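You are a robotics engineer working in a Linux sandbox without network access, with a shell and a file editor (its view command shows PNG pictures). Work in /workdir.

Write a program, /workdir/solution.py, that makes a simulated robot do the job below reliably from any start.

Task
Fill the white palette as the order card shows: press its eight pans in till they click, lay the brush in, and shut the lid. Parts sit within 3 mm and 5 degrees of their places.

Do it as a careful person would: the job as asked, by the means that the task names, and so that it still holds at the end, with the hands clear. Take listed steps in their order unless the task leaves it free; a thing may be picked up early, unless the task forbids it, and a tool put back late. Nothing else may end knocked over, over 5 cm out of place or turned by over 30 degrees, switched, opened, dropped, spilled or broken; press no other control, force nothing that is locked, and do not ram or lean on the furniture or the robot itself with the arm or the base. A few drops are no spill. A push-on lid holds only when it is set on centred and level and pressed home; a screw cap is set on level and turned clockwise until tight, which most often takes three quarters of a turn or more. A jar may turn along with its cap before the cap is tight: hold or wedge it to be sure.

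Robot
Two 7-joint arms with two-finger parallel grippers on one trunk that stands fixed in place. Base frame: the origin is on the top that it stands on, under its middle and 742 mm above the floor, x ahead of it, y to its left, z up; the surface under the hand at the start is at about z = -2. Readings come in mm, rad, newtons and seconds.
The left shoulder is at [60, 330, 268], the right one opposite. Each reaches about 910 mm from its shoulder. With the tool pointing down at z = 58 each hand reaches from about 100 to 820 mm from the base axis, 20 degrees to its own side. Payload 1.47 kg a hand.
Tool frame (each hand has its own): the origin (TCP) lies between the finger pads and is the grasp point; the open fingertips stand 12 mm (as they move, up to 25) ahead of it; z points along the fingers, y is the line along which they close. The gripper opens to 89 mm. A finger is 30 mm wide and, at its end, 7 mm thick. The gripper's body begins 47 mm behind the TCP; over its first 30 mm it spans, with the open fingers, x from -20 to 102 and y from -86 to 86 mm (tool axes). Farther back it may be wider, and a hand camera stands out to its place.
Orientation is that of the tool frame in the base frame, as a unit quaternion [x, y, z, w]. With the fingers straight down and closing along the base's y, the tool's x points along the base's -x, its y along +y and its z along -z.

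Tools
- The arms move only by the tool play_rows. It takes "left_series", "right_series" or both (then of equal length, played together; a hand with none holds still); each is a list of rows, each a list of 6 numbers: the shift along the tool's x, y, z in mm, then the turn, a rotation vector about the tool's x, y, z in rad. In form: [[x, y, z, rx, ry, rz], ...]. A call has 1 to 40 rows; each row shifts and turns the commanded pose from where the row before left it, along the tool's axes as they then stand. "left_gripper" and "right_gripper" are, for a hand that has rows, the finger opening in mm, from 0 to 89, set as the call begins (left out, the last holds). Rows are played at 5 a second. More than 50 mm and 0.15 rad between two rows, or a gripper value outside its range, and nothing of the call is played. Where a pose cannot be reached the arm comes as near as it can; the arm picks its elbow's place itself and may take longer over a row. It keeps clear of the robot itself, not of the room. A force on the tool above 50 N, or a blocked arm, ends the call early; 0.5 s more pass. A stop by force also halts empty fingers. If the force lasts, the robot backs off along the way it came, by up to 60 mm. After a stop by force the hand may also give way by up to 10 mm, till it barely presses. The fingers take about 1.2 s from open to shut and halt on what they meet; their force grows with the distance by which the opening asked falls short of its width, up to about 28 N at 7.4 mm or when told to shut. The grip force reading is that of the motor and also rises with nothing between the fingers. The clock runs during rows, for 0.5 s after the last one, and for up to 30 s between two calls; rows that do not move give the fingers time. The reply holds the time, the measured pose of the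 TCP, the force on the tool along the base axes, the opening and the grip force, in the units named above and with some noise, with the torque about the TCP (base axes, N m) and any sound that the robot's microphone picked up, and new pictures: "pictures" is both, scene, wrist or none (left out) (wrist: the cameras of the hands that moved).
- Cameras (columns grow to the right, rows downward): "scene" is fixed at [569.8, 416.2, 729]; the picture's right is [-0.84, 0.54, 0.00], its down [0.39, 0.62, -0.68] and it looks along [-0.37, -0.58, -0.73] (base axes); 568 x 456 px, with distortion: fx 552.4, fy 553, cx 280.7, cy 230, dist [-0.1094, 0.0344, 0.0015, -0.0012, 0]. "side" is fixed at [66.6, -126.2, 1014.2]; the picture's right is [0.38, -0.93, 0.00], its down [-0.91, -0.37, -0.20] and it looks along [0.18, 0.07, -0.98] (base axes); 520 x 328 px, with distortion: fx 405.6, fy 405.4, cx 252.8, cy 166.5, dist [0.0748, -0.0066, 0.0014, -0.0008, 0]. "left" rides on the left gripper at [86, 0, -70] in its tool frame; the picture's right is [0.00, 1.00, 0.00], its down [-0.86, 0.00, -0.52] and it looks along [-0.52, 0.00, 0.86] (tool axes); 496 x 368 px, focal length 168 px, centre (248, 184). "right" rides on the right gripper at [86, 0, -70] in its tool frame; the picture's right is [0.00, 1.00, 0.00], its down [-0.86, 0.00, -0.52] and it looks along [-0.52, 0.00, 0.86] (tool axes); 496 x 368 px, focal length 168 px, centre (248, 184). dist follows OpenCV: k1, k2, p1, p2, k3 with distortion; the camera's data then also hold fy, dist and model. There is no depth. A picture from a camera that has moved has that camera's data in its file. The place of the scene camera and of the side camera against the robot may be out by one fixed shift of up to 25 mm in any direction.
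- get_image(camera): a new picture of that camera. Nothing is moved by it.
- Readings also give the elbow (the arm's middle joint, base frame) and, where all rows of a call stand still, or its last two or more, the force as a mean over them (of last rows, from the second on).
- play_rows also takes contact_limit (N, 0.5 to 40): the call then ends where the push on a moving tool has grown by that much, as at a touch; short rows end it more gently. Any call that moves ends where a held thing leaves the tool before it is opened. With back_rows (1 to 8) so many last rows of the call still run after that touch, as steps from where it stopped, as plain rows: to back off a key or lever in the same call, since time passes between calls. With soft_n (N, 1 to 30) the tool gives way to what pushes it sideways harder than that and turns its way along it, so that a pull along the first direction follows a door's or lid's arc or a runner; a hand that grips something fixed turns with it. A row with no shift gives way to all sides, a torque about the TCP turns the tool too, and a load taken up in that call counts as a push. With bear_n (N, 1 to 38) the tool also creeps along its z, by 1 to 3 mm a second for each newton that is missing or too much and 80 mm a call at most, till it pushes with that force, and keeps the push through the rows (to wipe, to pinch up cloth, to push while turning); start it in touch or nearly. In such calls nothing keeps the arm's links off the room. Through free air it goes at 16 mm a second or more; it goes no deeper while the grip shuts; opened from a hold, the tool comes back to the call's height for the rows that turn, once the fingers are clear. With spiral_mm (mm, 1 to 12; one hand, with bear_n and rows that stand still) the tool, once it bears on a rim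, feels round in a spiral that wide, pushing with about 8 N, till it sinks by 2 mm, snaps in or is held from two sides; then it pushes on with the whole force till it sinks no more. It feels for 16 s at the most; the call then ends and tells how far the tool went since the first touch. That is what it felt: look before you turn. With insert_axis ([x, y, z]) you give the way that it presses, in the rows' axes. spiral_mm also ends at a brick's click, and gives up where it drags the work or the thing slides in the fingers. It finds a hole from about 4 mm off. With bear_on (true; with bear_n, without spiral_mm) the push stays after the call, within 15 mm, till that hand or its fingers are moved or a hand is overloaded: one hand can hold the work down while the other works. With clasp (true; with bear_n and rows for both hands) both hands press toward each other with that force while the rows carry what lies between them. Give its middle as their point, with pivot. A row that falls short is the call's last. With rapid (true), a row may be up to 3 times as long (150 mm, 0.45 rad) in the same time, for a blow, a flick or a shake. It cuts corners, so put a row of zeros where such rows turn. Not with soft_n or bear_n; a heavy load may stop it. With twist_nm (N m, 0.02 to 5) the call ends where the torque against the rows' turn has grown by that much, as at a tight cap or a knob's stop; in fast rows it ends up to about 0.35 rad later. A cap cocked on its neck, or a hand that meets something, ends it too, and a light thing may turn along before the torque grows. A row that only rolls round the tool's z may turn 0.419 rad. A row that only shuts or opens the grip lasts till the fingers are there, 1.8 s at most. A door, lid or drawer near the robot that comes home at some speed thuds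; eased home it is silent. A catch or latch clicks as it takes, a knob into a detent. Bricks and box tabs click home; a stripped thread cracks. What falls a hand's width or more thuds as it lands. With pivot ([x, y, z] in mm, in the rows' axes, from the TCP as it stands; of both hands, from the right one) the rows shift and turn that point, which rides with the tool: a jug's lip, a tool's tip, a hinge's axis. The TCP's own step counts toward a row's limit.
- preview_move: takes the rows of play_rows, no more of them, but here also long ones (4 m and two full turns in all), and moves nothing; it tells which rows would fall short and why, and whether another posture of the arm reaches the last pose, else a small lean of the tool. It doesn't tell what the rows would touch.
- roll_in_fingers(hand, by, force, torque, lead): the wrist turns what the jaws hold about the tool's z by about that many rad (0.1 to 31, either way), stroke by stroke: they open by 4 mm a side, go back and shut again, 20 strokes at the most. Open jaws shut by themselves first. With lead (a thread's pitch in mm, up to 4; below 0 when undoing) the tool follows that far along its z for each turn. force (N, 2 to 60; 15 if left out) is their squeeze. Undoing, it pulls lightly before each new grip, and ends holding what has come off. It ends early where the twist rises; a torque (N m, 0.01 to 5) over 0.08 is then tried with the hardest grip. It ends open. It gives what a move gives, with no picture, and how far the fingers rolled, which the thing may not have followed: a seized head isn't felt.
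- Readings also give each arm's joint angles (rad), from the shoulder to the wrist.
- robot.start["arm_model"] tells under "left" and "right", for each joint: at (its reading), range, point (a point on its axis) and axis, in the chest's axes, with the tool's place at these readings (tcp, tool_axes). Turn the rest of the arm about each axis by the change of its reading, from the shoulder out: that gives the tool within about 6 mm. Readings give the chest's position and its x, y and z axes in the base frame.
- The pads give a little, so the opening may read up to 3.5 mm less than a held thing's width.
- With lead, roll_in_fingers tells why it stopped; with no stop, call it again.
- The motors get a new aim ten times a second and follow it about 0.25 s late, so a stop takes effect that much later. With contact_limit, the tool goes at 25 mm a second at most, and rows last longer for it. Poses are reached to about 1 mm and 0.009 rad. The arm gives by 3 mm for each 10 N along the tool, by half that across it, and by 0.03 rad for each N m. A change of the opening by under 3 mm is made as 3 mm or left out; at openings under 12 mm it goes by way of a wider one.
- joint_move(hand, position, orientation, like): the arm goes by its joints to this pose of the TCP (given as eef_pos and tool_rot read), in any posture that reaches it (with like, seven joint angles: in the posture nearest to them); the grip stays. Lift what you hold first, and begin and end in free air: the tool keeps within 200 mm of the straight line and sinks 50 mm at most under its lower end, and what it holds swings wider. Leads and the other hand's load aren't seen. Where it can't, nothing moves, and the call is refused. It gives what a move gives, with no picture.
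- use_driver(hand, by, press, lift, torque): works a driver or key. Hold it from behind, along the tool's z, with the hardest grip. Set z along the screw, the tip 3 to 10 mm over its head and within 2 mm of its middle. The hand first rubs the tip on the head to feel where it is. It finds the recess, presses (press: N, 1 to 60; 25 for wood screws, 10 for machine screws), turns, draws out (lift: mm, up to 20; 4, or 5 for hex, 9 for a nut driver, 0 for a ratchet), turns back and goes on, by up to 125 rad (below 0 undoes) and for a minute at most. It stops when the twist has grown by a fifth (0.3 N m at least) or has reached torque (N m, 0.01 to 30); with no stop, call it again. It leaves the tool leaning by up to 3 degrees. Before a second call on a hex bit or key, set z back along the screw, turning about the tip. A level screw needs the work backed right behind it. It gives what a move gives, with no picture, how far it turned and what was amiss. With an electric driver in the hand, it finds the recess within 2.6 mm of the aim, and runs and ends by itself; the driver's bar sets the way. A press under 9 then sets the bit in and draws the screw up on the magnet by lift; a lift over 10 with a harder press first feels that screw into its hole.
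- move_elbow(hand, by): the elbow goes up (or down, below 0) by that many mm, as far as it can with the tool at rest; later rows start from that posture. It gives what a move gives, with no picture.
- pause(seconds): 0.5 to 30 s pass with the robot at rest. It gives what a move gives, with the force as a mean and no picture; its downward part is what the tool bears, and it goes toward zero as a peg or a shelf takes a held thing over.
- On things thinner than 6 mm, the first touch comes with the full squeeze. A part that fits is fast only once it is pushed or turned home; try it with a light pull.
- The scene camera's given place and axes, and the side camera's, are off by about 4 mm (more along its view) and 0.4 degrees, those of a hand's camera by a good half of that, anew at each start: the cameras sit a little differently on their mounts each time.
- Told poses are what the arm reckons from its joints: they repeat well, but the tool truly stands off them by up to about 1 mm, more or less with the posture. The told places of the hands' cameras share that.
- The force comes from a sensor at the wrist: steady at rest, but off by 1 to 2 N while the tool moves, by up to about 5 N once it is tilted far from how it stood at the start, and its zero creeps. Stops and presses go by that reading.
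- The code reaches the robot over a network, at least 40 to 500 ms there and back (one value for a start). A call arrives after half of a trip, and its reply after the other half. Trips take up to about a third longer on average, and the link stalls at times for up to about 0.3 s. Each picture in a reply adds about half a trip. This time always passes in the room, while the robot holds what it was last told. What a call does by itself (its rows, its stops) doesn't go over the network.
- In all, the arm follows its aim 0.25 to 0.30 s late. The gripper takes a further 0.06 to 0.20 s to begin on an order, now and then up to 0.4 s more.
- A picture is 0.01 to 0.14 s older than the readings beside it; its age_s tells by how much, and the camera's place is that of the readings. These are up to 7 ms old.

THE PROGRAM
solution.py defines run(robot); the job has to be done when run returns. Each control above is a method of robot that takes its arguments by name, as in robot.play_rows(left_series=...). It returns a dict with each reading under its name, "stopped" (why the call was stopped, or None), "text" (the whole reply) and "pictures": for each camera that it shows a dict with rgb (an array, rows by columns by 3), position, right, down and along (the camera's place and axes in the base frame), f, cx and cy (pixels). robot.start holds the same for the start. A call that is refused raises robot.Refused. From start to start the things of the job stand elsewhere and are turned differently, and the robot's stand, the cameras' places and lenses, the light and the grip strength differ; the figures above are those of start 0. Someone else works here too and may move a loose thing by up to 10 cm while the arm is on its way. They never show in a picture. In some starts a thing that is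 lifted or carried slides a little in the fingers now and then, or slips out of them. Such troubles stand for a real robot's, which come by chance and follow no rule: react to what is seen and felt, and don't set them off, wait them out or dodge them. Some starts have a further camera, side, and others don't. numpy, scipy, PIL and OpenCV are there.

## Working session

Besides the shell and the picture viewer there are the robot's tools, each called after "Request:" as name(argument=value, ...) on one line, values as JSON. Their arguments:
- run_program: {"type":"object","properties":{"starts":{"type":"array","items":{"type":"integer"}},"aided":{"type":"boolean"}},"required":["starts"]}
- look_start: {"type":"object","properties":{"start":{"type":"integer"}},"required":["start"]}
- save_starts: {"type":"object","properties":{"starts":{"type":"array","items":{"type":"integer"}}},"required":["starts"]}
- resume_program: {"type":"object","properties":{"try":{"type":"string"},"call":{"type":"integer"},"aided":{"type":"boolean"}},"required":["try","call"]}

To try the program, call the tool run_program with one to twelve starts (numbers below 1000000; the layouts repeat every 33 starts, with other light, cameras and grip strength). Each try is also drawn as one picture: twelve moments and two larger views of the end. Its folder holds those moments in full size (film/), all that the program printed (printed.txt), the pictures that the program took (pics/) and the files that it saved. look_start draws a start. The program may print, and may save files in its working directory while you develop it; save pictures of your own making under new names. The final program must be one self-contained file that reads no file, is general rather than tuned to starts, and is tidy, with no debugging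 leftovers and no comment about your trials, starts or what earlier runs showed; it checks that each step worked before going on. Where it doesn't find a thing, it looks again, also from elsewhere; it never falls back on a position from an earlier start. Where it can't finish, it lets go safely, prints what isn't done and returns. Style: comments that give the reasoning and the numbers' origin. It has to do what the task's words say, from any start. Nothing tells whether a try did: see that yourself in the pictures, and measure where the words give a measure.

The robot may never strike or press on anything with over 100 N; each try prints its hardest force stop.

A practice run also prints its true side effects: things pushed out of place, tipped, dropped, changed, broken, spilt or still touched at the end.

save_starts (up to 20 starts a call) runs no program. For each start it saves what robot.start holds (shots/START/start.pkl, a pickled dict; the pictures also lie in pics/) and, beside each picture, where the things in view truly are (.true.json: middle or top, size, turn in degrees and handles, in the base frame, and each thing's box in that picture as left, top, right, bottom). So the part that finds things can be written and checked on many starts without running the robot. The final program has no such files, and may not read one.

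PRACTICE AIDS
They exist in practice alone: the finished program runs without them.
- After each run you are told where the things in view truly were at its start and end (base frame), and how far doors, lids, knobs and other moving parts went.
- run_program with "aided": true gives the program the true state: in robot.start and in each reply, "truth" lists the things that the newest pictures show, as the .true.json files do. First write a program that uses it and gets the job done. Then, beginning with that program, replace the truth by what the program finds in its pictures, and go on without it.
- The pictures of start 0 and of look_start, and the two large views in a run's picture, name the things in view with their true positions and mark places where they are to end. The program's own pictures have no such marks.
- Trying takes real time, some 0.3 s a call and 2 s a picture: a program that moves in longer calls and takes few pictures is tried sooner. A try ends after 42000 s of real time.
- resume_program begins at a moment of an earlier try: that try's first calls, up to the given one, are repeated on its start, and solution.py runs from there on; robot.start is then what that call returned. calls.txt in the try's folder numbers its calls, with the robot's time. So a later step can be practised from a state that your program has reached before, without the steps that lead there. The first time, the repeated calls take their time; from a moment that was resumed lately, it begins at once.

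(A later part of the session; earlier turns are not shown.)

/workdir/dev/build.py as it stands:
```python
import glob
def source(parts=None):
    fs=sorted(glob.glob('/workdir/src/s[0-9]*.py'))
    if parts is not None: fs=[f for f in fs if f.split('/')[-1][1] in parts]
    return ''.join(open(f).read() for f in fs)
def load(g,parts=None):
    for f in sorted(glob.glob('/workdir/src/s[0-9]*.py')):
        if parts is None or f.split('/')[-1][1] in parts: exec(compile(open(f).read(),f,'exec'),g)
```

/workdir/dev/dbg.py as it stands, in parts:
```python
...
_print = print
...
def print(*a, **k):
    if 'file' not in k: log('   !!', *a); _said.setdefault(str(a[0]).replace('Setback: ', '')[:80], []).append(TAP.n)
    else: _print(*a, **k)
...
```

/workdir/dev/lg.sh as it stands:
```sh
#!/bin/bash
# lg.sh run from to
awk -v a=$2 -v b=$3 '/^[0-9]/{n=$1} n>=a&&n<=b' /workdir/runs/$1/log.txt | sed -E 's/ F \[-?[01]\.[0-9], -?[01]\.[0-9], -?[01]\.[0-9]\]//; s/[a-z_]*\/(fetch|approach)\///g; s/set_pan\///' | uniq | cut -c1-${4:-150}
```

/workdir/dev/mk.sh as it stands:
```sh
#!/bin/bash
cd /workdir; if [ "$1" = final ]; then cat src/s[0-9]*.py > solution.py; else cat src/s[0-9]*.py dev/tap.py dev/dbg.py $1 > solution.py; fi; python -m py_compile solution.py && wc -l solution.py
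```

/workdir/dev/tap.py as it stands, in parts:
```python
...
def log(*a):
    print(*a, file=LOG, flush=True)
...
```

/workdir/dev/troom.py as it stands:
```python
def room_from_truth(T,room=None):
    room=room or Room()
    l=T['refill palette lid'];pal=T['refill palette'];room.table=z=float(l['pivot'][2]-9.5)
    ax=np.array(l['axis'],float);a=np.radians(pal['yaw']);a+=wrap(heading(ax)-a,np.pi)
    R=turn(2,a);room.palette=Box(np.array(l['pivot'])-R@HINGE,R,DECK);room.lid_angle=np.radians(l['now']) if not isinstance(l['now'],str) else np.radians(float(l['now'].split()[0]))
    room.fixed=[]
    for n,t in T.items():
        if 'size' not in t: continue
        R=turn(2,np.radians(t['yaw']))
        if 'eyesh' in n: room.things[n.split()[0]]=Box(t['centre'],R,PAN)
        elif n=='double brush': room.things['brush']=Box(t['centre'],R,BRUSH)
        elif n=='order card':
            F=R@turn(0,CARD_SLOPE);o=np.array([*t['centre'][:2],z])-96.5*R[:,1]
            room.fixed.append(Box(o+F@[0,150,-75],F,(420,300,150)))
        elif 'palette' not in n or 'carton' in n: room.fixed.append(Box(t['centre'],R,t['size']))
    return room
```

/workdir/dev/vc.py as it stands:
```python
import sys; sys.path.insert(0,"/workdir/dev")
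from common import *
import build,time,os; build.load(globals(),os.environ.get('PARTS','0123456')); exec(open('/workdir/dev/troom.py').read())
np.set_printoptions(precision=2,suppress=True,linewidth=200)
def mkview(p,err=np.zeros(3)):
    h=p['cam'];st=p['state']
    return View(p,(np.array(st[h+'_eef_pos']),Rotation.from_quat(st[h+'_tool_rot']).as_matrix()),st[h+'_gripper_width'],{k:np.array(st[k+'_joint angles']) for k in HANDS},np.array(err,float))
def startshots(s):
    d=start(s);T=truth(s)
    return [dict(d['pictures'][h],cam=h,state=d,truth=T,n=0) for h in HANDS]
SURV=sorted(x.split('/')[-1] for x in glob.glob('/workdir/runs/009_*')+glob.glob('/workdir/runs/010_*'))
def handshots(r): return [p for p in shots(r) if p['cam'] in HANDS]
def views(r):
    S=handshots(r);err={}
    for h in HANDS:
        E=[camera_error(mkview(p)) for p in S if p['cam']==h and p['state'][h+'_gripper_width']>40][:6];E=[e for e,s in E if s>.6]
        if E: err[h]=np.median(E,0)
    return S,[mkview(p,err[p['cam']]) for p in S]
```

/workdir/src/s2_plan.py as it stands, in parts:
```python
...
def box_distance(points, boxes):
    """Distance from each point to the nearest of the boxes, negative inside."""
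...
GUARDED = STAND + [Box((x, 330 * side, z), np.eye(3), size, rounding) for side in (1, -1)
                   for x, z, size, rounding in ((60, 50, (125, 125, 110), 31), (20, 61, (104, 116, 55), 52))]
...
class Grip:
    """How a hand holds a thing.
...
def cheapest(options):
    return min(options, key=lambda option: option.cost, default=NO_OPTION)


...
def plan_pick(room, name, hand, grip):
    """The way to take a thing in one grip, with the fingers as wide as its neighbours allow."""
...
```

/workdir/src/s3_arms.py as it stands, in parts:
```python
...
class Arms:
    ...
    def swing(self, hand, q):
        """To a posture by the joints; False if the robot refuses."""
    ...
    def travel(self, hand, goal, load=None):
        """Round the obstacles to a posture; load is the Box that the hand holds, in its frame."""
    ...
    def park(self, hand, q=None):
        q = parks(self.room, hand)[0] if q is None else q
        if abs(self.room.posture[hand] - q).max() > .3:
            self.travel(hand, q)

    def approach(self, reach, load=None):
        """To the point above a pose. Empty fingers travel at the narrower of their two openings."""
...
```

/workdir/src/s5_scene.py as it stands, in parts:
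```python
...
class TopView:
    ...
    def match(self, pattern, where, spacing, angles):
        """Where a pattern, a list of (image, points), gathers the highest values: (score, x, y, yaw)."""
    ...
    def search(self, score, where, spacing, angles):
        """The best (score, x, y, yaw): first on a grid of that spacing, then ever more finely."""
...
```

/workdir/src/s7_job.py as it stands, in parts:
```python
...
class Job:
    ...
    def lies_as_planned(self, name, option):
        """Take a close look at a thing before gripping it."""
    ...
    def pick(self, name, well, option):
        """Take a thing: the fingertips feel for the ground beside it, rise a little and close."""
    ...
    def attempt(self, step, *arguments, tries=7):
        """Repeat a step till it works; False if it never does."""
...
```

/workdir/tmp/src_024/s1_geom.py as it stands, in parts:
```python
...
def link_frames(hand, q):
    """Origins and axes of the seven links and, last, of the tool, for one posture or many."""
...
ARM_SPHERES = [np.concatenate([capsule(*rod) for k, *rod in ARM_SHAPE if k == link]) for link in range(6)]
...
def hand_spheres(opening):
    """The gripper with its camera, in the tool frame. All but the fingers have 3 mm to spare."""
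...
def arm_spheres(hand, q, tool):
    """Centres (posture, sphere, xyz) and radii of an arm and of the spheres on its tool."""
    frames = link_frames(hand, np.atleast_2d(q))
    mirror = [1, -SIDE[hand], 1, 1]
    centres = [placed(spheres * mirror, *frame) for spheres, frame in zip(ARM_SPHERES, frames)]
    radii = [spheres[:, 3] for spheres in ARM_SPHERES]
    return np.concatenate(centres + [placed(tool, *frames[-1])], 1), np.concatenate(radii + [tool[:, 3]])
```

```bash
cd /workdir && cat > dev/ev.sh <<'E'
#!/bin/bash
# ev.sh run from to : events only
awk -v a=$2 -v b=$3 '/^[0-9]/{n=$1} n>=a&&n<=b&&/# (dropped|forward|plan |aside|pressed)|!!|REFUSED/{print n $0}' /workdir/runs/$1/log.txt | sed -E 's/ +/ /g; s/ [0-9.]+s$//; s/\.( |\])/\1/g; s/3 views score //; s/# //; s/dropped /D /; s/ lid [0-9]+//; s/Setback: //; s/\[ /[/g; s/ open[0-9]+//' | cut -c1-${4:-110}
E
chmod +x dev/ev.sh; dev/ev.sh 025_start9 30 900
```

```text
36 !! let go
42 D purple 0.54 [20 34 10] [194 14 2] err [104.9 40.3 0.5] 53deg tilt 0 pal [134 -139 5]
53 D purple 0.50 [20 34 10] [195 14 2] err [105.8 40.8 0.5] 53deg tilt 0 pal [134 -139 5]
53 forward False
53 plan purple c1.20 r q0 t0.00 s0 ASIDE
62 aside c0.11 r q0 t0.00 s0 ASIDE [165 45 24]
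75 D purple 0.46 [20 34 10] [164 46 2] err [82.3 -93.7 0.5] -37deg tilt 0 pal [94 -158 5]
81 D purple 0.53 [20 34 10] [164 46 2] err [82.6 -92.7 0.5] -37deg tilt 0 pal [95 -158 5]
81 forward False
81 plan purple c0.15 l q0 t-0.55 s-10 ASIDE
94 aside c0.31 l q0 t-0.55 s-10 ASIDE [350 23 24]
122 D purple 0.13 [10 34 20] [385 129 7] err [276 184.7 5.5] 29deg tilt 0 pal [83 78 10]
134 D purple 0.11 [20 34 10] [277 140 10] err [89.6 -247.2 8.5] -31deg tilt 0 pal [39 -22 13]
140 D purple 0.06 [20 34 10] [285 252 16] err [315 179.3 14.5] 59deg tilt 0 pal [-65 20 19]
146 D purple 0.04 [20 34 10] [262 -43 2] err [-111.5 -93.5 0.5] -3deg tilt 0 pal [209 -92 5]
154 D purple 0.08 [20 34 10] [284 266 16] err [319.6 194.3 14.5] 59deg tilt 0 pal [-78 23 19]
160 D purple 0.33 [20 34 10] [119 -70 2] err [0.3 0.1 0.5] 5deg tilt 0 pal [191 -237 5]
168 D purple 0.44 [20 34 10] [119 -70 2] err [0.4 -0.1 0.5] 0deg tilt 0 pal [190 -237 5]
168 forward True
168 plan purple c0.65 l q2 t-0.25 s0 final
195 pressed to 12.7 heard: snap
196 plan brown c0.00 l q2 t0.00 s-4 final
196 plan black c0.00 l q0 t0.00 s4 final
196 plan brown c0.00 l q2 t0.00 s-4 final
205 REFUSED fill/set_pan/_h/approach/travel/<genexpr>/swing joint_move left it found no way there; nothing mov
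206 REFUSED fill/set_pan/_h/approach/travel/<genexpr>/swing joint_move left it found no way there; nothing mov
206 REFUSED fill/set_pan/_h/approach/travel/<genexpr>/swing joint_move left it found no way there; nothing mov
209 !! let go
218 D brown 0.24 [20 34 10] [213 -38 4] err [-27.2 -22.3 -37.4] -7deg tilt 39 pal [186 -138 5]
225 D brown 0.40 [20 34 10] [213 -38 4] err [-28.4 -21.6 -37.4] -5deg tilt 39 pal [187 -138 5]
225 forward False
225 plan brown c1.44 l q3 t0.00 s0 ASIDE
234 aside c0.20 l q3 t0.00 s0 ASIDE [165 45 25]
246 D brown 0.37 [20 34 10] [165 46 4] err [-0.2 0.8 1.6] -1deg tilt 180 pal [92 -158 5]
253 D brown 0.31 [20 34 10] [165 45 4] err [-0.5 -0.1 1.6] -1deg tilt 180 pal [93 -158 5]
253 forward False
253 plan brown c1.20 l q1 t0.00 s0 ASIDE
262 aside c0.08 l q1 t0.00 s0 ASIDE [165 45 25]
274 D brown 0.37 [20 34 10] [165 45 4] err [0.3 -0.9 1.6] -1deg tilt 180 pal [92 -158 5]
283 D brown 0.44 [20 34 10] [164 46 4] err [0.9 0.2 1.6] -1deg tilt 180 pal [91 -159 5]
283 forward False
283 plan brown c0.00 l q0 t-0.55 s-10 ASIDE
293 aside c0.42 l q0 t-0.55 s-10 ASIDE [328 -109 25]
311 D brown 0.26 [10 34 20] [344 -89 9] err [0.1 0.9 1.6] 1deg tilt 90 pal [277 -30 10]
318 D brown 0.29 [10 34 20] [345 -90 9] err [-0.5 0 1.6] 0deg tilt 90 pal [278 -30 10]
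318 forward True
318 plan brown c0.15 r q0 t-0.55 s-15 ASIDE
332 aside c0.21 r q0 t-0.55 s-15 ASIDE [366 -88 25]
349 D brown 0.36 [20 34 10] [356 -89 4] err [1.6 0.6 1.6] 0deg tilt 0 pal [280 -19 5]
356 D brown 0.40 [20 34 10] [354 -90 4] err [-0.2 0.3 1.6] -1deg tilt 0 pal [280 -21 5]
356 forward True
356 plan brown c0.00 r q2 t0.00 s-4 final
384 pressed to 13.8 heard: snap
385 plan teal c0.00 r q0 t0.00 s-4 final
385 plan black c0.30 l q0 t0.00 s-4 final
385 plan teal c0.00 r q0 t0.00 s-4 final
398 !! let go
404 D teal 0.31 [20 34 10] [283 153 16] err [-0.6 -2.5 0.5] 2deg tilt 0 pal [30 -12 19]
410 D teal 0.40 [20 34 10] [282 151 16] err [-0.4 -0.1 0.5] -2deg tilt 0 pal [31 -13 19]
410 forward True
410 plan teal c1.20 r q0 t0.00 s0 ASIDE
419 aside c0.00 r q0 t0.00 s0 ASIDE [180 60 24]
432 D teal 0.41 [20 34 10] [180 61 2] err [-0.3 -1.6 0.5] 0deg tilt 0 pal [85 -138 5]
438 D teal 0.49 [20 34 10] [180 61 2] err [-0.5 -1 0.5] -0deg tilt 0 pal [86 -138 5]
438 forward True
438 plan teal c0.00 r q0 t0.00 s-4 final
486 pressed to 13.8 heard: snap
487 plan orange c0.00 r q0 t0.00 s-4 final
487 plan black c0.30 l q0 t0.00 s-4 final
487 plan orange c0.00 r q0 t0.00 s-4 final
499 !! let go
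506 D orange 0.36 [20 34 10] [131 -31 3] err [0.2 1.2 0.8] -1deg tilt 180 pal [158 -213 5]
513 D orange 0.49 [20 34 10] [131 -31 3] err [-0.1 1.1 0.8] -0deg tilt 180 pal [158 -213 5]
513 forward False
513 plan orange c1.20 r q0 t0.00 s0 ASIDE
522 aside c0.12 r q0 t0.00 s0 ASIDE [165 45 25]
536 D orange 0.39 [20 34 10] [165 45 3] err [0.4 0.3 0.8] -2deg tilt 180 pal [96 -158 5]
544 D orange 0.61 [20 34 10] [164 45 3] err [0.3 0.8 0.8] -1deg tilt 180 pal [96 -158 5]
544 forward False
544 plan orange c0.17 l q0 t-0.55 s-10 ASIDE
558 aside c0.44 l q0 t-0.55 s-10 ASIDE [160 19 25]
575 D orange 0.29 [10 34 20] [164 45 8] err [-0.2 0.6 0.8] -1deg tilt 90 pal [96 -158 10]
587 D orange 0.34 [10 34 20] [164 46 8] err [0.5 1.3 0.8] -0deg tilt 90 pal [95 -159 10]
587 forward True
587 plan orange c0.00 r q0 t-0.55 s-15 ASIDE
596 aside c0.10 r q0 t-0.55 s-15 ASIDE [160 39 24]
613 D orange 0.37 [20 34 10] [164 61 3] err [0.5 1 0.8] -1deg tilt 0 pal [81 -154 5]
621 D orange 0.40 [20 34 10] [165 61 3] err [0.7 0.5 0.8] -1deg tilt 0 pal [81 -153 5]
621 forward True
621 plan orange c0.00 r q0 t0.00 s-4 final
650 pressed to 14.1 heard: snap
651 plan gold c0.30 l q0 t0.00 s-4 final
651 plan black c0.30 l q0 t0.00 s-4 final
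651 plan gold c0.30 l q0 t0.00 s-4 final
666 !! let go
672 D gold 0.09 [10 20 34] [244 167 23] err [126.2 -92.2 -27.6] 3deg tilt 21 pal [4 -45 26]
678 D gold 0.12 [20 34 10] [278 142 10] err [99.3 -125.1 -40.6] 3deg tilt 21 pal [38 -20 13]
689 D gold 0.18 [20 34 10] [261 187 10] err [144.8 -111 -40.6] 3deg tilt 21 pal [-9 -22 13]
696 D gold 0.10 [10 20 34] [255 66 14] err [24.7 -97.9 -36.6] 3deg tilt 21 pal [104 -65 17]
704 REFUSED fill/set_pan/fetch/seek/examine/look_at/approach/travel/<genexpr>/swing joint_move left it found n
705 REFUSED fill/set_pan/fetch/seek/examine/look_at/approach/travel/<genexpr>/swing joint_move left it found n
706 REFUSED fill/set_pan/fetch/seek/examine/look_at/approach/travel/<genexpr>/swing joint_move left it found n
707 REFUSED fill/set_pan/fetch/seek/examine/look_at/approach/travel/<genexpr>/swing joint_move left it found n
707 !! the left arm finds no free way
716 D gold 0.12 [20 34 10] [273 117 16] err [7.3 -139.3 -34.6] 32deg tilt 21 pal [61 -33 19]
722 D gold 0.10 [10 20 34] [241 187 22] err [145.6 -90.2 -28.6] 3deg tilt 21 pal [-15 -42 25]
733 D gold 0.16 [20 34 10] [277 141 10] err [98.5 -123.5 -40.6] 3deg tilt 21 pal [39 -21 13]
739 D gold 0.04 [10 20 34] [286 80 28] err [41.7 -128.2 -22.6] 1deg tilt 21 pal [100 -31 31]
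750 D gold 0.05 [10 34 20] [-13 302 7] err [218.9 228.9 -43.6] -13deg tilt 21 pal [-203 -248 10]
758 D gold 0.29 [10 34 20] [366 19 7] err [-201.8 -47.9 -43.6] 72deg tilt 21 pal [183 26 10]
768 D gold 0.43 [10 34 20] [366 18 7] err [-200.8 -51.7 -43.6] 71deg tilt 21 pal [183 26 10]
768 forward False
768 plan gold c0.07 r q0 t-0.55 s-15 ASIDE
778 aside c0.24 r q0 t-0.55 s-15 ASIDE [353 -19 25]
800 D gold 0.50 [20 34 10] [357 -8 2] err [25.5 -200.9 -48.6] -20deg tilt 21 pal [205 9 5]
806 D gold 0.54 [20 34 10] [356 -9 2] err [26.9 -200.4 -48.6] -20deg tilt 21 pal [206 8 5]
806 forward False
806 plan gold c0.06 l q0 t-0.55 s-10 ASIDE
815 aside c0.36 l q0 t-0.55 s-10 ASIDE [336 -21 24]
836 D gold 0.26 [10 34 20] [351 -25 7] err [-201.7 -7.6 -43.6] 70deg tilt 21 pal [220 -1 10]
842 D gold 0.40 [10 34 20] [350 -26 7] err [-201 -7.1 -43.6] 70deg tilt 21 pal [221 -2 10]
842 forward True
842 plan gold c0.35 r q0 t-0.55 s-15 ASIDE
851 aside c0.11 r q0 t-0.55 s-15 ASIDE [379 -22 24]
877 D gold 0.39 [20 34 10] [368 -18 2] err [-215 -22.4 -48.6] 70deg tilt 21 pal [219 17 5]
885 D gold 0.57 [20 34 10] [368 -18 2] err [-215.3 -21.1 -48.6] 70deg tilt 21 pal [219 17 5]
885 forward False
885 plan gold c0.01 l q0 t-0.55 s-10 ASIDE
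894 aside c0.23 l q0 t-0.55 s-10 ASIDE [366 -21 24]
895 REFUSED fill/set_pan/fetch/lay_aside/approach/travel/<genexpr>/swing joint_move left it found no way there
896 REFUSED fill/set_pan/fetch/lay_aside/approach/travel/<genexpr>/swing joint_move left it found no way there
897 REFUSED fill/set_pan/fetch/lay_aside/approach/travel/<genexpr>/swing joint_move left it found no way there
899 REFUSED fill/set_pan/fetch/lay_aside/approach/travel/<genexpr>/swing joint_move left it found no way there
899 !! the left arm finds no free way
899 aside c0.28 l q0 t-0.55 s-10 ASIDE [336 -6 24]
899 REFUSED recover/lay_aside/approach/travel/<genexpr>/swing joint_move left it found no way there; nothing m
899 REFUSED recover/lay_aside/approach/travel/<genexpr>/swing joint_move left it found no way there; nothing m
```

```bash
cd /workdir && grep -n "notice" runs/025_start9/log.txt | head -8 | cut -c1-220; dev/lg.sh 025_start9 890 899 260 | cut -c1-330 | head -24; grep -h REFUSED runs/025*/log.txt | sed -E 's/.*(look_at|lay_aside|_h|hover|park)\/.*swing joint_move (left|right)/\1/' | cut -c1-60 | sort | uniq -c
```

```text
26:   # notice brush:2:4 stand:2:3 white:2:1 pink:2:1 gold:2:1 orange:2:1 teal:2:2 brown:2:2 purple:2:3 black:2:2 blue:2:1 green:2:2
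40:   # notice white:2:273
57:   # notice purple:0:33
70:   # notice stand:0:5 purple:0:112
77:   # notice stand:2:7 purple:2:113
98:   # notice stand:2:11 purple:0:124
116:   # notice purple:2:124
152:   # notice white:2:1 purple:0:262
890 1709.8 fill/pick/descend/touch l [383.6, -23.8, 34.0] w 48.0
891 1712.0 fill/pick/descend/touch l [384.1, -24.2, 25.0] w 48.0 TOUCH
892 1712.9 fill/pick l [384.2, -24.0, 28.2] w 48.0
893 1715.0 fill/pick/set_opening l [384.2, -24.0, 28.2] w 33.9
894 1716.4 fill/pick l [399.9, -29.4, 62.2] w 33.9
   # aside c0.23 l q0 t-0.55 s-10 ASIDE open44 [366. -21.  24.] 0.2s
895 1719.9 ch/travel/<genexpr>/swing l [199.0, 148.5, 89.3] w 33.9 [ 0.92 -0.66 -0.    3.04 -0.    0.76  0.28]
   REFUSED fill/travel/<genexpr>/swing joint_move left it found no way there; nothing moved [276. -14.  70.] [ 1.11  0.02  0.04  2.83  0.48 -0.2   0.2 ]
896 1721.5 ch/travel/<genexpr>/swing l [246.1, 170.4, 113.4] w 33.9 [ 0.72 -0.65 -0.01  2.96 -0.01  0.84  0.28]
   REFUSED fill/travel/<genexpr>/swing joint_move left it found no way there; nothing moved [314.  -4.  77.] [ 1.    0.02  0.04  2.79  0.48 -0.16  0.19]
897 1722.9 ch/travel/<genexpr>/swing l [271.2, 205.4, 112.7] w 33.9 [ 0.52 -0.65  0.02  2.96  0.01  0.83  0.25]
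   REFUSED fill/travel/<genexpr>/swing joint_move left it found no way there; nothing moved [342.  20.  77.] [ 0.92  0.02  0.04  2.79  0.48 -0.16  0.19]
898 1724.7 ch/travel/<genexpr>/swing l [271.3, 205.1, 172.5] w 33.9 [ 0.52 -0.78  0.02  2.84  0.01  1.08  0.25]
899 1726.8 ch/travel/<genexpr>/swing l [343.2, -3.4, 104.4] w 33.9 [ 0.88 -0.04  0.09  2.72  0.52 -0.03  0.15]
   REFUSED fill/travel/<genexpr>/swing joint_move left it found no way there; nothing moved [334.  -9.  45.] [ 1.3   0.7   0.09  2.61  0.96 -1.16  0.12]
   !! Setback: the left arm finds no free way
   # aside c0.28 l q0 t-0.55 s-10 ASIDE open44 [336.  -6.  24.] 0.2s
   REFUSED recover/travel/<genexpr>/swing joint_move left it found no way there; nothing moved [303.   5.  70.] [ 1.42  0.58  0.09  2.7   1.1  -1.13  0.12]
   REFUSED recover/travel/<genexpr>/swing joint_move left it found no way there; nothing moved [215.  36. 102.] [ 1.64  0.44  0.27  2.8   1.51 -1.14  0.08]
      8    REFUSED fill/set_pan/fetch/approach/travel/<genexpr>/swin
      1 _h it found no way there; nothing moved [183.   4.  57.] [ 0
      2 _h it found no way there; nothing moved [183.   4. 117.] [ 1
      1 lay_aside it found no way there; nothing moved [157. -69. 10
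      1 lay_aside it found no way there; nothing moved [189. 119.  4
      1 lay_aside it found no way there; nothing moved [189. 119. 22
      1 lay_aside it found no way there; nothing moved [192. -60.  8
      1 lay_aside it found no way there; nothing moved [200. 105.  3
      1 lay_aside it found no way there; nothing moved [205.  95. 10
      1 lay_aside it found no way there; nothing moved [213.  96.  8
      1 lay_aside it found no way there; nothing moved [215.  36. 10
      1 lay_aside it found no way there; nothing moved [216. 110.  3
      1 lay_aside it found no way there; nothing moved [221.  97.  7
      1 lay_aside it found no way there; nothing moved [233.  94.  5
      1 lay_aside it found no way there; nothing moved [237. -38.  6
      1 lay_aside it found no way there; nothing moved [238.  56.  4
      1 lay_aside it found no way there; nothing moved [252. -45.  7
      1 lay_aside it found no way there; nothing moved [267. -30.  5
      1 lay_aside it found no way there; nothing moved [272.  88.  3
      1 lay_aside it found no way there; nothing moved [276. -14.  7
      1 lay_aside it found no way there; nothing moved [279.  65. 17
      1 lay_aside it found no way there; nothing moved [281. -20.  5
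      1 lay_aside it found no way there; nothing moved [293. -33.  5
      1 lay_aside it found no way there; nothing moved [294.  65. 16
      1 lay_aside it found no way there; nothing moved [296.  60. 18
      1 lay_aside it found no way there; nothing moved [296. -70.  3
      1 lay_aside it found no way there; nothing moved [297.  47. 19
      1 lay_aside it found no way there; nothing moved [300.  51. 10
      1 lay_aside it found no way there; nothing moved [303.   5.  7
      1 lay_aside it found no way there; nothing moved [309.  11.  4
      1 lay_aside it found no way there; nothing moved [310.  60. 15
      1 lay_aside it found no way there; nothing moved [314.  -4.  7
      1 lay_aside it found no way there; nothing moved [316.  44.  9
      1 lay_aside it found no way there; nothing moved [319. 122. 17
      1 lay_aside it found no way there; nothing moved [321.  -2.  4
      1 lay_aside it found no way there; nothing moved [325. -12.  9
      1 lay_aside it found no way there; nothing moved [334.  -9.  4
      1 lay_aside it found no way there; nothing moved [337. -52.  7
      1 lay_aside it found no way there; nothing moved [338. -66.  6
      1 lay_aside it found no way there; nothing moved [342.  20.  7
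      1 lay_aside it found no way there; nothing moved [344. -53. 10
      1 lay_aside it found no way there; nothing moved [344. -53. 15
      1 lay_aside it found no way there; nothing moved [345.  18. 10
      1 lay_aside it found no way there; nothing moved [350. 254.  4
      1 lay_aside it found no way there; nothing moved [354.  83. 17
      1 lay_aside it found no way there; nothing moved [355. -91.  5
      2 lay_aside it found no way there; nothing moved [355. 197.  4
      1 lay_aside it found no way there; nothing moved [367. -66.  6
      1 lay_aside it found no way there; nothing moved [368. -80.  6
      1 lay_aside it found no way there; nothing moved [374. -68.  6
      1 lay_aside it found no way there; nothing moved [375.  -2.  4
      1 lay_aside it found no way there; nothing moved [380. 231.  4
      1 lay_aside it found no way there; nothing moved [381.  -3.  7
      1 lay_aside it found no way there; nothing moved [387.  -7. 11
      1 lay_aside it found no way there; nothing moved [392. -13.  9
      1 lay_aside it found no way there; nothing moved [397.  10.  5
      1 lay_aside it found no way there; nothing moved [400. 293.  5
      1 lay_aside it found no way there; nothing moved [400. 365.  4
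      1 lay_aside it found no way there; nothing moved [402.   1.  6
      1 lay_aside it found no way there; nothing moved [402. 333.  5
      1 lay_aside it found no way there; nothing moved [402. 341.  4
      1 lay_aside it found no way there; nothing moved [407. 249.  5
      1 lay_aside it found no way there; nothing moved [408.  -5.  8
      1 lay_aside it found no way there; nothing moved [408. -44.  5
      1 lay_aside it found no way there; nothing moved [409. 314.  4
      1 lay_aside it found no way there; nothing moved [413. 244.  5
      1 lay_aside it found no way there; nothing moved [465. -40. 13
      4 look_at it found no way there; nothing moved [  44. -158.  1
      4 look_at it found no way there; nothing moved [ -67. -461.  1
      4 look_at it found no way there; nothing moved [-71. 209. 110.
      4 look_at it found no way there; nothing moved [127. 164. 105.
      4 look_at it found no way there; nothing moved [135. 136.  61.
      4 look_at it found no way there; nothing moved [145. 141.  47.
      4 look_at it found no way there; nothing moved [147. 180. 110.
      4 look_at it found no way there; nothing moved [217. 254. 106.
      1 look_at it found no way there; nothing moved [220. 194.  49.
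```

```bash
cd /workdir && cat > tmp/t4.py <<'E'
exec(open('/workdir/dev/vc.py').read())
import re
ok=[];bad=[];seen=set()
for f in sorted(glob.glob('/workdir/runs/02[3-9]*/log.txt')):
    last={}
    for l in open(f):
        m=re.match(r'\d+ [\d.]+ (\S+) ([lr]) .* w ([\d.]+)(.*)',l)
        if m:
            h='left' if m[2]=='l' else 'right';w=float(m[3]);q=re.search(r'\[([-\d. ]+)\]\s*$',m[4]);q=np.array(q[1].split(),float) if q and 'swing' in m[1] else None
            a=last.get(h);last[h]=(q,w);res=ok
        else:
            m=re.match(r'   REFUSED (\S+) joint_move (\w+) .*\[([-\d. ]+)\]\s*$',l)
            if not m: continue
            h=m[2];q=np.array(m[3].split(),float);a=last.get(h);w=a[1];res=bad
            if 'lay_aside' not in m[1] and '_h' not in m[1]:
                if m[3] not in seen: seen.add(m[3]);print(m[1].split('/')[-5],h,w,q)
                continue
        if q is None or a is None or a[0] is None or not (abs(w-20)<.6 or abs(w-33.9)<.15): continue
        p,R=link_frames(h,np.linspace(a[0],q,17))[-1];up=R[:,2,:];mid=np.linspace(up[0],up[-1],17);mid/=np.linalg.norm(mid,axis=1,keepdims=True)
        res.append((np.arccos((up@up[0]).clip(-1,1))[-1],np.arccos((up@up[0]).clip(-1,1)).max(),np.arccos((up*mid).sum(1).clip(-1,1)).max(),w,p[:,2].min()-p[[0,-1],2].min(),p[-1,2]-p[0,2],np.linalg.norm(p[-1]-p[0])))
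ok=np.array(ok);bad=np.array(bad);print(len(ok),len(bad))
print(ok[np.argsort(-ok[:,1])][:14]);print(bad[np.argsort(bad[:,1])][::3])
E
python tmp/t4.py
```

```text
drop right 34.0 [ 1.59  0.7  -0.17  1.81 -1.31  1.15  2.33]
drop left 19.8 [ 0.13 -0.33 -0.04  2.98  0.89  0.84 -2.23]
drop right 35.6 [ 1.57  0.95 -0.57  1.38  0.14  1.74  2.82]
drop right 35.6 [ 1.49  1.07 -0.56  1.01  0.16  1.97  2.83]
drop left 20.0 [ 2.25  0.09 -0.72  2.66 -0.91  1.01  2.63]
drop left 20.0 [ 0.7  -0.59 -0.    2.99 -0.    0.74  0.96]
drop left 20.0 [ 1.03 -0.42 -0.14  2.92  0.45  0.73  1.84]
hover right 34.0 [ 1.38 -0.75  0.11  2.83 -0.22  1.58  2.65]
hover right 34.0 [ 1.43 -0.41  0.19  2.49 -0.15  1.62  2.78]
look_at right 44.1 [ 1.45 -1.2   0.27  3.12  0.27  1.21  2.67]
look_at right 44.1 [-2.77 -1.16  0.59  3.13  0.58  1.17  2.61]
look_at left 44.1 [ 0.72 -0.66  0.69  3.13  0.68  0.67  0.62]
look_at left 44.1 [-0.1  -1.31  0.73  3.12  0.73  1.32  1.5 ]
look_at left 44.1 [ 0.36 -0.62  0.54  3.13  0.53  0.63  2.77]
fetch left 44.1 [-0.02 -0.5  -0.08  3.1   0.69  0.83  0.76]
look_at left 49.9 [ 1.97 -1.21  0.57  3.13  0.57  1.22  2.3 ]
look_at left 44.1 [ 0.69 -1.22  0.66  3.12  0.66  1.23 -1.39]
look_at left 44.1 [ 0.53 -1.3   0.68  3.12  0.68  1.31  0.56]
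look_at left 44.1 [ 0.86 -0.71  0.53  3.13  0.52  0.73 -1.18]
507 62
[[  1.18   1.18   0.46  34.     0.   -50.71 297.27]
 [  1.07   1.07   0.14  34.     0.   -32.23 106.87]
 [  0.99   0.99   0.19  33.8    0.    -7.6   50.04]
 [  0.98   0.98   0.16  34.     0.   -67.99 126.3 ]
 [  0.96   0.96   0.17  34.     0.   -81.08 136.51]
 [  0.92   0.92   0.16  33.9    0.   -18.63  26.93]
 [  0.92   0.92   0.17  34.     0.     6.92  12.32]
 [  0.9    0.9    0.15  34.    -3.22 -19.03  97.57]
 [  0.89   0.89   0.29  34.    -1.31 -30.82 144.06]
 [  0.88   0.88   0.15  33.9    0.   -20.37 105.51]
 [  0.87   0.87   0.6   34.   -14.46 -25.7   73.94]
 [  0.86   0.86   0.16  20.    -9.53 -29.8   69.66]
 [  0.85   0.85   0.1   34.    -0.26   6.32  51.72]
 [  0.6    0.85   0.59  34.     0.    47.13 296.84]]
[[  0.01   0.01   0.01  34.     0.   -58.34 110.89]
 [  0.02   0.02   0.    33.8    0.   -25.32  25.78]
 [  0.21   0.22   0.13  33.8    0.    42.36  77.27]
 [  0.41   0.41   0.07  34.     0.   -47.38 118.1 ]
 [  0.42   0.42   0.08  34.     0.   -41.15  95.  ]
 [  0.44   0.44   0.08  34.     0.   -45.63 117.84]
 [  0.46   0.46   0.06  33.9    0.   -39.32  95.34]
 [  0.48   0.48   0.05  33.9    0.   -23.15 139.09]
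 [  0.48   0.48   0.06  33.9    0.   -37.52 200.07]
 [  0.49   0.49   0.04  33.9    0.   -24.33 131.36]
 [  0.49   0.49   0.09  33.9    0.   -39.34 118.6 ]
 [  0.49   0.49   0.05  33.9    0.   -17.73 144.31]
 [  0.52   0.52   0.12  33.8    0.   -41.54 137.54]
 [  0.55   0.55   0.38  33.8    0.   -22.9  125.56]
 [  0.67   0.67   0.09  33.9   -9.58 -32.37  50.47]
 [  0.72   0.72   0.12  33.9    0.    68.92  71.85]
 [  0.97   0.97   0.18  34.     0.   -33.42  65.93]
 [  1.01   1.01   0.19  34.    -0.57  13.16  72.45]
 [  1.05   1.05   0.2   33.8    0.   -16.2   87.3 ]
 [  1.07   1.07   0.22  34.     0.    22.78  65.96]
 [  1.14   1.14   0.26  34.     0.   -15.86  83.47]]
```

```bash
cd /workdir && cat > tmp/t5.py <<'E'
exec(open('/workdir/dev/vc.py').read())
import re
OK=[];BAD=[]
for f in sorted(glob.glob('/workdir/runs/01[3-9]*/log.txt')+glob.glob('/workdir/runs/02*/log.txt')):
    last={}
    for l in open(f):
        m=re.match(r'\d+ [\d.]+ (\S+) ([lr]) .* w ([\d.]+)(.*)',l)
        if m:
            h='left' if m[2]=='l' else 'right';w=float(m[3]);q=re.search(r'\[([-\d. ]+)\]\s*$',m[4]);q=np.array(q[1].split(),float) if q and 'swing' in m[1] else None
            last[h]=(q,w)
            if q is not None and len(q)==7: OK.append((h,w,q))
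        else:
            m=re.match(r'   REFUSED (\S+) joint_move (\w+) .*\[([-\d. ]+)\]\s*$',l)
            if m and '025' in f:
                h=m[2];q=np.array(m[3].split(),float)
                if not any(abs(q-b[2]).max()<.25 for b in BAD): BAD.append((h,last[h][1],q,last[h][0]))
ends=np.cumsum([len(s) for s in ARM_SPHERES]);
def gaps(h,w,q):
    c,r=arm_spheres(h,q,hand_spheres(w));c=c[0];link=np.searchsorted(ends,np.arange(len(r)),'right');D=np.linalg.norm(c[:,None]-c,axis=2)-r[:,None]-r;o=[]
    late=np.arange(len(r))>=ends[3]+3
    for a,b in ((link==0,late),(link==1,late),((link==4)&(np.arange(len(r))<ends[4]),link==6)): o.append(D[a][:,b].min())
    o.append((box_distance(c[late],GUARDED)-r[late]).min());o.append((c[late&(link<6),2]-r[late&(link<6)]).min())
    return np.array(o)
G=np.array([gaps(*x) for x in OK]);print(len(G));print(np.percentile(G,[0,.1,.5,2],axis=0).round())
for h,w,q,a in BAD: print(h[0],q,gaps(h,w,q).round(), a is not None and np.min([gaps(h,w,x) for x in np.linspace(a,q,9)],0).round())
E
python tmp/t5.py
```

```text
5765
[[ 8. 20. 49.  1. 51.]
 [16. 28. 57.  6. 59.]
 [30. 41. 57. 10. 71.]
 [47. 57. 57. 23. 89.]]
r [ 0.61  0.04 -0.04  2.93 -0.26 -0.33 -0.31] [110. 102.  57. 140. 156.] [110. 102.  57. 140. 156.]
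l [ 0.13 -0.03 -0.1   2.93 -0.63 -0.22 -0.35] [113. 107.  57. 159. 162.] [113. 107.  57. 159. 162.]
l [-0.13  0.77 -0.14  2.93 -1.01 -1.37 -0.48] [ 39. 107.  57.  19.  52.] [39. 81. 57. 19. 52.]
l [-0.15 -0.08 -0.09  2.97 -0.71 -0.18 -0.23] [101. 101.  57. 151. 161.] [101.  95.  57. 148. 161.]
l [-0.44  0.76 -0.15  2.94 -1.19 -1.28 -0.55] [ 37. 105.  57.  12.  52.] [37. 82. 57. 12. 52.]
r [ 0.94  0.46  0.05  2.67  0.44 -0.8   1.32] [153. 138.  57. 122. 121.] False
r [ 1.39  0.38 -0.39  2.71  0.48 -0.72  1.32] [149. 131.  57. 133. 150.] [149. 131.  57. 132. 150.]
r [ 1.76  0.48 -0.66  2.76  0.56 -0.77  1.51] [130. 122.  57. 116. 140.] [130. 122.  57. 114. 140.]
r [ 1.54  0.22 -0.6   2.82 -0.13 -0.62 -1.21] [140. 121.  57. 127. 167.] [140. 121.  57. 116. 167.]
r [ 1.7  -0.04 -0.7   2.84  0.01 -0.5  -1.43] [140. 115.  57. 143. 223.] [140. 115.  57. 122. 220.]
r [ 1.45 -1.2   0.27  3.12  0.27  1.21  2.67] [ 12.  29.  57.  78. 250.] [ 12.  29.  57.  78. 250.]
r [-2.77 -1.16  0.59  3.13  0.58  1.17  2.61] [ 12.  33.  57.  54. 226.] [ 12.  33.  57.  54. 226.]
l [ 0.72 -0.66  0.69  3.13  0.68  0.67  0.62] [ 27.  27.  57.  70. 168.] [ 27.  27.  57.  39. 168.]
l [ 1.06 -0.05 -0.43  2.74 -0.95 -0.11 -0.27] [169. 143.  57. 189. 202.] [169. 143.  57.  34. 202.]
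l [ 0.29 -0.26 -0.41  2.91 -2.12 -1.11  0.54] [ 76.  66.  57. 142. 255.] [ 76.  66.  57. 142. 255.]
l [ 0.66  0.95 -0.56  2.94 -1.4  -1.56 -0.58] [40. 99. 50. 22. 53.] [40. 89. 50. 22. 53.]
l [-0.1  -1.31  0.73  3.12  0.73  1.32  1.5 ] [ 27.  24.  57.  57. 230.] [ 27.  24.  57.  57. 229.]
l [ 0.36 -0.62  0.54  3.13  0.53  0.63  2.77] [ 36.  37.  57.  21. 170.] [ 36.  37.  57.  21. 170.]
l [-0.02 -0.5  -0.08  3.1   0.69  0.83  0.76] [ 34.  35.  57.  58. 155.] [ 34.  35.  57.  58. 155.]
r [ 1.48  0.52 -0.51  2.63 -0.7  -0.81 -1.05] [184. 158.  57.  38. 114.] False
r [ 1.54  0.34 -0.47  2.64 -0.27 -0.33 -0.99] [190. 152.  57. 107. 132.] [190. 152.  57.  32. 132.]
r [ 1.55  0.2  -0.47  2.78 -0.27 -0.35 -0.69] [153. 130.  57.  91. 147.] [145. 119.  57.   8. 147.]
r [ 0.74  0.49 -0.02  2.54 -1.13 -0.76 -1.28] [211. 173.  57.  53. 125.] False
r [ 0.74  0.39 -0.03  2.48 -1.44 -0.8  -0.96] [232. 181.  57.  55. 168.] [207. 181.  57.  52. 168.]
r [ 0.89 -0.12 -0.11  2.58 -1.59 -0.2  -0.84] [213. 169.  57. 100. 255.] [208. 169.  57.  97. 225.]
r [ 1.21 -0.46  0.    2.87  0.    0.73 -1.58] [131. 110.  57.  38. 226.] [131. 110.  57.  38. 225.]
r [ 1.12 -0.32  0.    2.82  0.    0.65 -0.95] [145. 119.  57.  61. 209.] [145. 119.  57.  61. 209.]
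r [ 1.09  0.02 -0.15  2.43 -1.12  0.04 -0.56] [244. 186.  57. 173. 258.] [207. 184.  57. 120. 249.]
r [ 0.5   0.03  0.13  2.43 -0.58  0.31 -2.08] [239. 182.  57. 252. 246.] [207. 182.  57. 137. 246.]
r [ 0.98 -0.23 -0.08  2.65 -1.12  0.07 -2.18] [195. 158.  57. 147. 273.] [195. 158.  57. 137. 249.]
r [ 0.97 -0.29 -0.08  2.69 -1.12  0.09 -1.72] [183. 152.  57. 120. 277.] [183. 152.  57. 120. 249.]
r [ 0.91 -0.03 -0.08  2.48 -1.12  0.04 -1.72] [234. 180.  57. 163. 261.] [207. 180.  57. 137. 249.]
l [ 1.78 -0.33 -0.34  3.13  0.62 -0.44  2.45] [ 31.  32.  57.  43. 201.] False
l [ 0.88  0.18  0.37  3.1   0.11 -0.83  2.81] [ 45.  55.  57.  29. 142.] [ 45.  55.  57.  29. 142.]
l [ 1.97 -1.21  0.57  3.13  0.57  1.22  2.3 ] [ 22.  35.  57.  62. 231.] [ 22.  35.  57.  43. 231.]
l [ 1.11  0.02  0.04  2.83  0.48 -0.2   0.2 ] [118. 110.  57. 118. 172.] [ 80.  78.  57. 102. 172.]
l [ 1.3   0.7   0.09  2.61  0.96 -1.16  0.12] [119. 141.  57.  23.  68.] [119. 129.  57.  23.  68.]
l [ 1.64  0.44  0.27  2.8   1.51 -1.14  0.08] [ 77.  81.  57.  32. 126.] [ 77.  81.  57.  29. 126.]
l [ 1.25  0.05  0.07  2.8   0.71 -0.22 -0.18] [112. 112.  57.  90. 169.] [112. 112.  57.  90. 169.]
r [ 0.61  0.17 -0.06  2.67 -0.52 -0.21 -0.46] [187. 150.  57. 206. 163.] [187. 150.  57. 168. 163.]
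r [ 0.31  0.41 -0.12  2.82 -1.05 -1.1  -0.06] [124. 131.  57. 120. 127.] [124. 112.  57. 120. 127.]
r [ 0.88  0.03 -0.    2.43  0.    0.68 -1.55] [231. 176.  57. 164. 217.] [125. 112.  57. 164. 188.]
l [ 0.69 -1.22  0.66  3.12  0.66  1.23 -1.39] [ 31.  31.  57.  60. 229.] [ 31.  31.  57.  60. 228.]
l [ 0.53 -1.3   0.68  3.12  0.68  1.31  0.56] [ 30.  29.  57.  59. 234.] [ 30.  29.  57.  59. 226.]
l [ 0.86 -0.71  0.53  3.13  0.52  0.73 -1.18] [ 37.  38.  57.  12. 181.] [ 37.  38.  57.  12. 174.]
```

```bash
cd /workdir && cat > tmp/t5.py <<'E'
exec(open('/workdir/dev/vc.py').read())
import re
OK=[];BAD=[]
for f in sorted(glob.glob('/workdir/runs/025*/log.txt')):
    last={}
    for l in open(f):
        m=re.match(r'\d+ [\d.]+ (\S+) ([lr]) .* w ([\d.]+)(.*)',l)
        if m:
            h='left' if m[2]=='l' else 'right';w=float(m[3]);q=re.search(r'\[([-\d. ]+)\]\s*$',m[4]);q=np.array(q[1].split(),float) if q and 'swing' in m[1] else None
            if q is not None and h in last and last[h][0] is not None and ('lay_aside' in m[1] or abs(w-33.9)<.15 or abs(w-20)<.3): OK.append((h,last[h][0],q))
            last[h]=(q,w)
        else:
            m=re.match(r'   REFUSED (\S+) joint_move (\w+) .*\[([-\d. ]+)\]\s*$',l)
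            if m and ('lay_aside' in m[1] or '_h' in m[1]) and last[m[2]][0] is not None: BAD.append((m[2],last[m[2]][0],np.array(m[3].split(),float)))
def feat(h,a,b):
    p,R=link_frames(h,np.linspace(a,b,17))[-1];up=R[:,2,:];z=R[:,:,2]
    rv=Rotation.from_matrix(R[0].T@R[-1]).as_rotvec();S=R[0]@Rotation.from_rotvec(np.outer(np.linspace(0,1,17),rv)).as_matrix()
    return [np.arccos(up[0]@up[-1]),np.arccos(z[0]@z[-1]),np.linalg.norm(rv),np.arccos((S[:,2,:]*up).sum(1).clip(-1,1)).max(),np.arccos((S[:,:,2]*z).sum(1).clip(-1,1)).max(),np.arccos(-z[0,2]),np.arccos(-z[-1,2]),a[5],b[5],abs(up[:,1]).max()]
A=np.array([feat(*x) for x in OK]);B=np.array([feat(*x) for x in BAD])
print('up z rot devup devz t0 t1 q6a q6b side');A=A[A[:,0]>.38];print(len(A));print(A[np.argsort(A[:,7:9].min(1))][:12]);print(A[np.argsort(-A[:,3])][:5]);print(B[np.argsort(B[:,0])][::2])
E
python tmp/t5.py 2>/dev/null
```

```text
up z rot devup devz t0 t1 q6a q6b side
293
[[ 0.98  0.33  1.42  0.09  0.04  1.    1.03 -0.75 -1.47  0.77]
 [ 0.96  0.39  1.42  0.11  0.05  1.05  1.02 -0.71 -1.46  0.79]
 [ 0.57  0.56  0.58  0.05  0.02  0.49  1.03 -0.35 -1.44  0.15]
 [ 0.73  0.72  0.78  0.11  0.15  0.76  1.01 -0.09 -1.44  0.54]
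 [ 0.55  0.14  0.74  0.01  0.01  0.9   1.02 -1.06 -1.33  0.48]
 [ 0.54  0.54  0.55  0.04  0.02  0.49  1.02 -0.32 -1.3   0.1 ]
 [ 0.77  0.71  1.58  0.1   0.12  1.02  0.48 -1.28 -0.28  0.36]
 [ 0.55  0.52  0.57  0.02  0.01  0.5   1.02 -0.24 -1.22  0.12]
 [ 0.53  0.53  0.53  0.01  0.01  0.5   1.03 -0.25 -1.22  0.05]
 [ 0.63  0.64  0.64  0.08  0.05  0.46  1.02 -0.22 -1.2   0.21]
 [ 0.51  0.51  0.57  0.01  0.02  0.51  1.01 -0.25 -1.2   0.07]
 [ 0.51  0.53  0.57  0.01  0.02  0.51  1.02 -0.24 -1.2   0.02]]
[[ 0.55  0.86  3.11  0.31  0.31  0.55  0.47  0.04  1.    0.42]
 [ 0.58  0.58  1.62  0.14  0.14  0.    0.58  0.76  1.19  0.53]
 [ 0.74  0.8   0.8   0.14  0.13  0.55  0.49  0.74  1.21  0.47]
 [ 0.56  0.56  0.99  0.12  0.13  0.55  0.01 -0.22  0.67  0.05]
 [ 0.54  0.54  0.62  0.12  0.11  0.01  0.53  0.58 -0.16  0.15]]
[[ 0.01  0.01  0.01  0.01  0.01  1.02  1.02 -1.31 -1.37  0.01]
 [ 0.01  0.    0.01  0.01  0.01  1.02  1.02 -1.19 -1.37  0.01]
 [ 0.13  0.62  1.49  0.23  0.23  0.55  0.45 -0.59  0.31  0.07]
 [ 0.19  0.48  1.05  0.1   0.09  0.55  0.67 -0.59  0.04  0.16]
 [ 0.41  0.41  0.45  0.08  0.09  0.    0.41  0.75 -0.18  0.23]
 [ 0.41  0.41  0.48  0.09  0.1   0.    0.41  0.65 -0.25  0.26]
 [ 0.42  0.42  0.45  0.09  0.09  0.01  0.41  0.65 -0.25  0.26]
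 [ 0.43  0.43  0.45  0.06  0.07  0.    0.44  0.63 -0.28  0.22]
 [ 0.44  0.44  0.45  0.06  0.06  0.    0.44  0.65 -0.32  0.2 ]
 [ 0.46  0.46  0.47  0.06  0.07  0.    0.46  0.66 -0.26  0.22]
 [ 0.47  0.47  0.47  0.07  0.07  0.    0.47  0.68 -0.25  0.26]
 [ 0.48  0.48  0.51  0.06  0.07  0.    0.48  0.76 -0.2   0.22]
 [ 0.48  0.48  0.48  0.06  0.06  0.    0.48  0.83 -0.16  0.23]
 [ 0.49  0.49  0.52  0.07  0.07  0.01  0.48  0.66 -0.23  0.3 ]
 [ 0.49  0.49  0.49  0.06  0.07  0.01  0.48  0.84 -0.16  0.23]
 [ 0.49  0.49  0.54  0.08  0.09  0.01  0.49  0.68 -0.21  0.34]
 [ 0.49  0.49  0.52  0.07  0.08  0.    0.5   0.66 -0.23  0.31]
 [ 0.51  0.51  0.52  0.04  0.04  0.01  0.5   0.65 -0.33  0.19]
 [ 0.52  0.52  1.17  0.06  0.07  0.    0.52  0.64 -0.35  0.41]
 [ 0.54  0.55  2.69  0.27  0.27  0.55  0.01 -0.54  0.65  0.36]
 [ 0.57  0.32  1.4   0.04  0.04  0.55  0.71 -0.54 -0.2   0.54]
 [ 0.67  0.66  0.68  0.1   0.06  0.49  1.03 -0.03 -1.13  0.28]
 [ 0.69  0.69  2.35  0.12  0.11  0.    0.69  0.83 -0.44  0.37]
 [ 0.72  0.62  0.72  0.11  0.09  0.49  1.02 -0.16 -1.1   0.34]
 [ 0.74  0.72  0.79  0.14  0.12  0.76  1.02 -0.09 -1.11  0.54]
 [ 0.97  0.2   1.63  0.01  0.01  0.56  0.75 -0.05 -0.62  0.68]
 [ 1.    0.2   1.73  0.04  0.03  0.55  0.71 -0.22 -0.77  0.63]
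 [ 1.03  0.3   1.59  0.03  0.03  0.55  0.82 -0.46 -0.77  0.72]
 [ 1.05  0.34  1.59  0.03  0.03  0.54  0.84 -0.49 -0.79  0.73]
 [ 1.06  0.31  1.65  0.04  0.04  0.55  0.81 -0.19 -0.76  0.7 ]
 [ 1.09  0.37  1.61  0.03  0.03  0.55  0.86 -0.54 -0.8   0.73]
 [ 1.14  0.37  1.72  0.06  0.06  0.55  0.86 -0.1  -0.72  0.72]]
```

```bash
cd /workdir && cat > dev/x_ref2.py <<'E'

def _run(robot):
    job=Job(robot);arms=job.arms;room=job.room;eyes=job.eyes;job.attempt(job.survey);h='left';arms.park('right')
    L=[([.72,-.75,0,2.9,0,.88,.28],[1.,-.08,.04,2.73,.48,-.12,.19]),([.72,-.75,0,2.9,0,.88,.28],[1.,-.08,0,2.73,0,-.12,.19]),([.72,-.75,0,2.9,0,.88,.28],[1.,-.08,0,2.73,.48,-.4,.19]),([.88,-.14,.09,2.62,.52,-.03,.15],[1.3,.5,.09,2.51,.96,-1.16,.12]),([.74,.39,0,2.48,-1.44,-.8,-.96],[1.12,-.42,0,2.72,0,.85,-.95])]
    def test():
        for a,b in np.array(L):
            o=[]
            for n in (1,2,4):
                try: arms.travel(h,a)
                except Setback: o.append('no a');break
                r=[]
                for q in np.linspace(a,b,n+1)[1:]: r.append('%.2f'%abs(room.posture[h]-q).max() if arms.swing(h,q) else 'X')
                o.append(r)
                if 'X' not in r: break
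            _print(o,(room.posture[h]-b).round(2))
    test()
    name='teal';o=cheapest(plan_pick(room,name,h,Grip(k,0,0,True)) for k in (0,2));arms.approach(o.reach);job.lies_as_planned(name,o);job.pick(name,0,o);_print('loaded');test()
    _print(robot.last['text'][-300:])
E
dev/mk.sh dev/x_ref2.py; grep -m1 REFUSED runs/025_start9/log.txt
```

```text
2174 solution.py
   REFUSED fill/set_pan/_h/approach/travel/<genexpr>/swing joint_move left it found no way there; nothing moved [183.   4. 117.] [ 1.78 -0.33 -0.34  3.13  0.62 -0.44  2.45]
```

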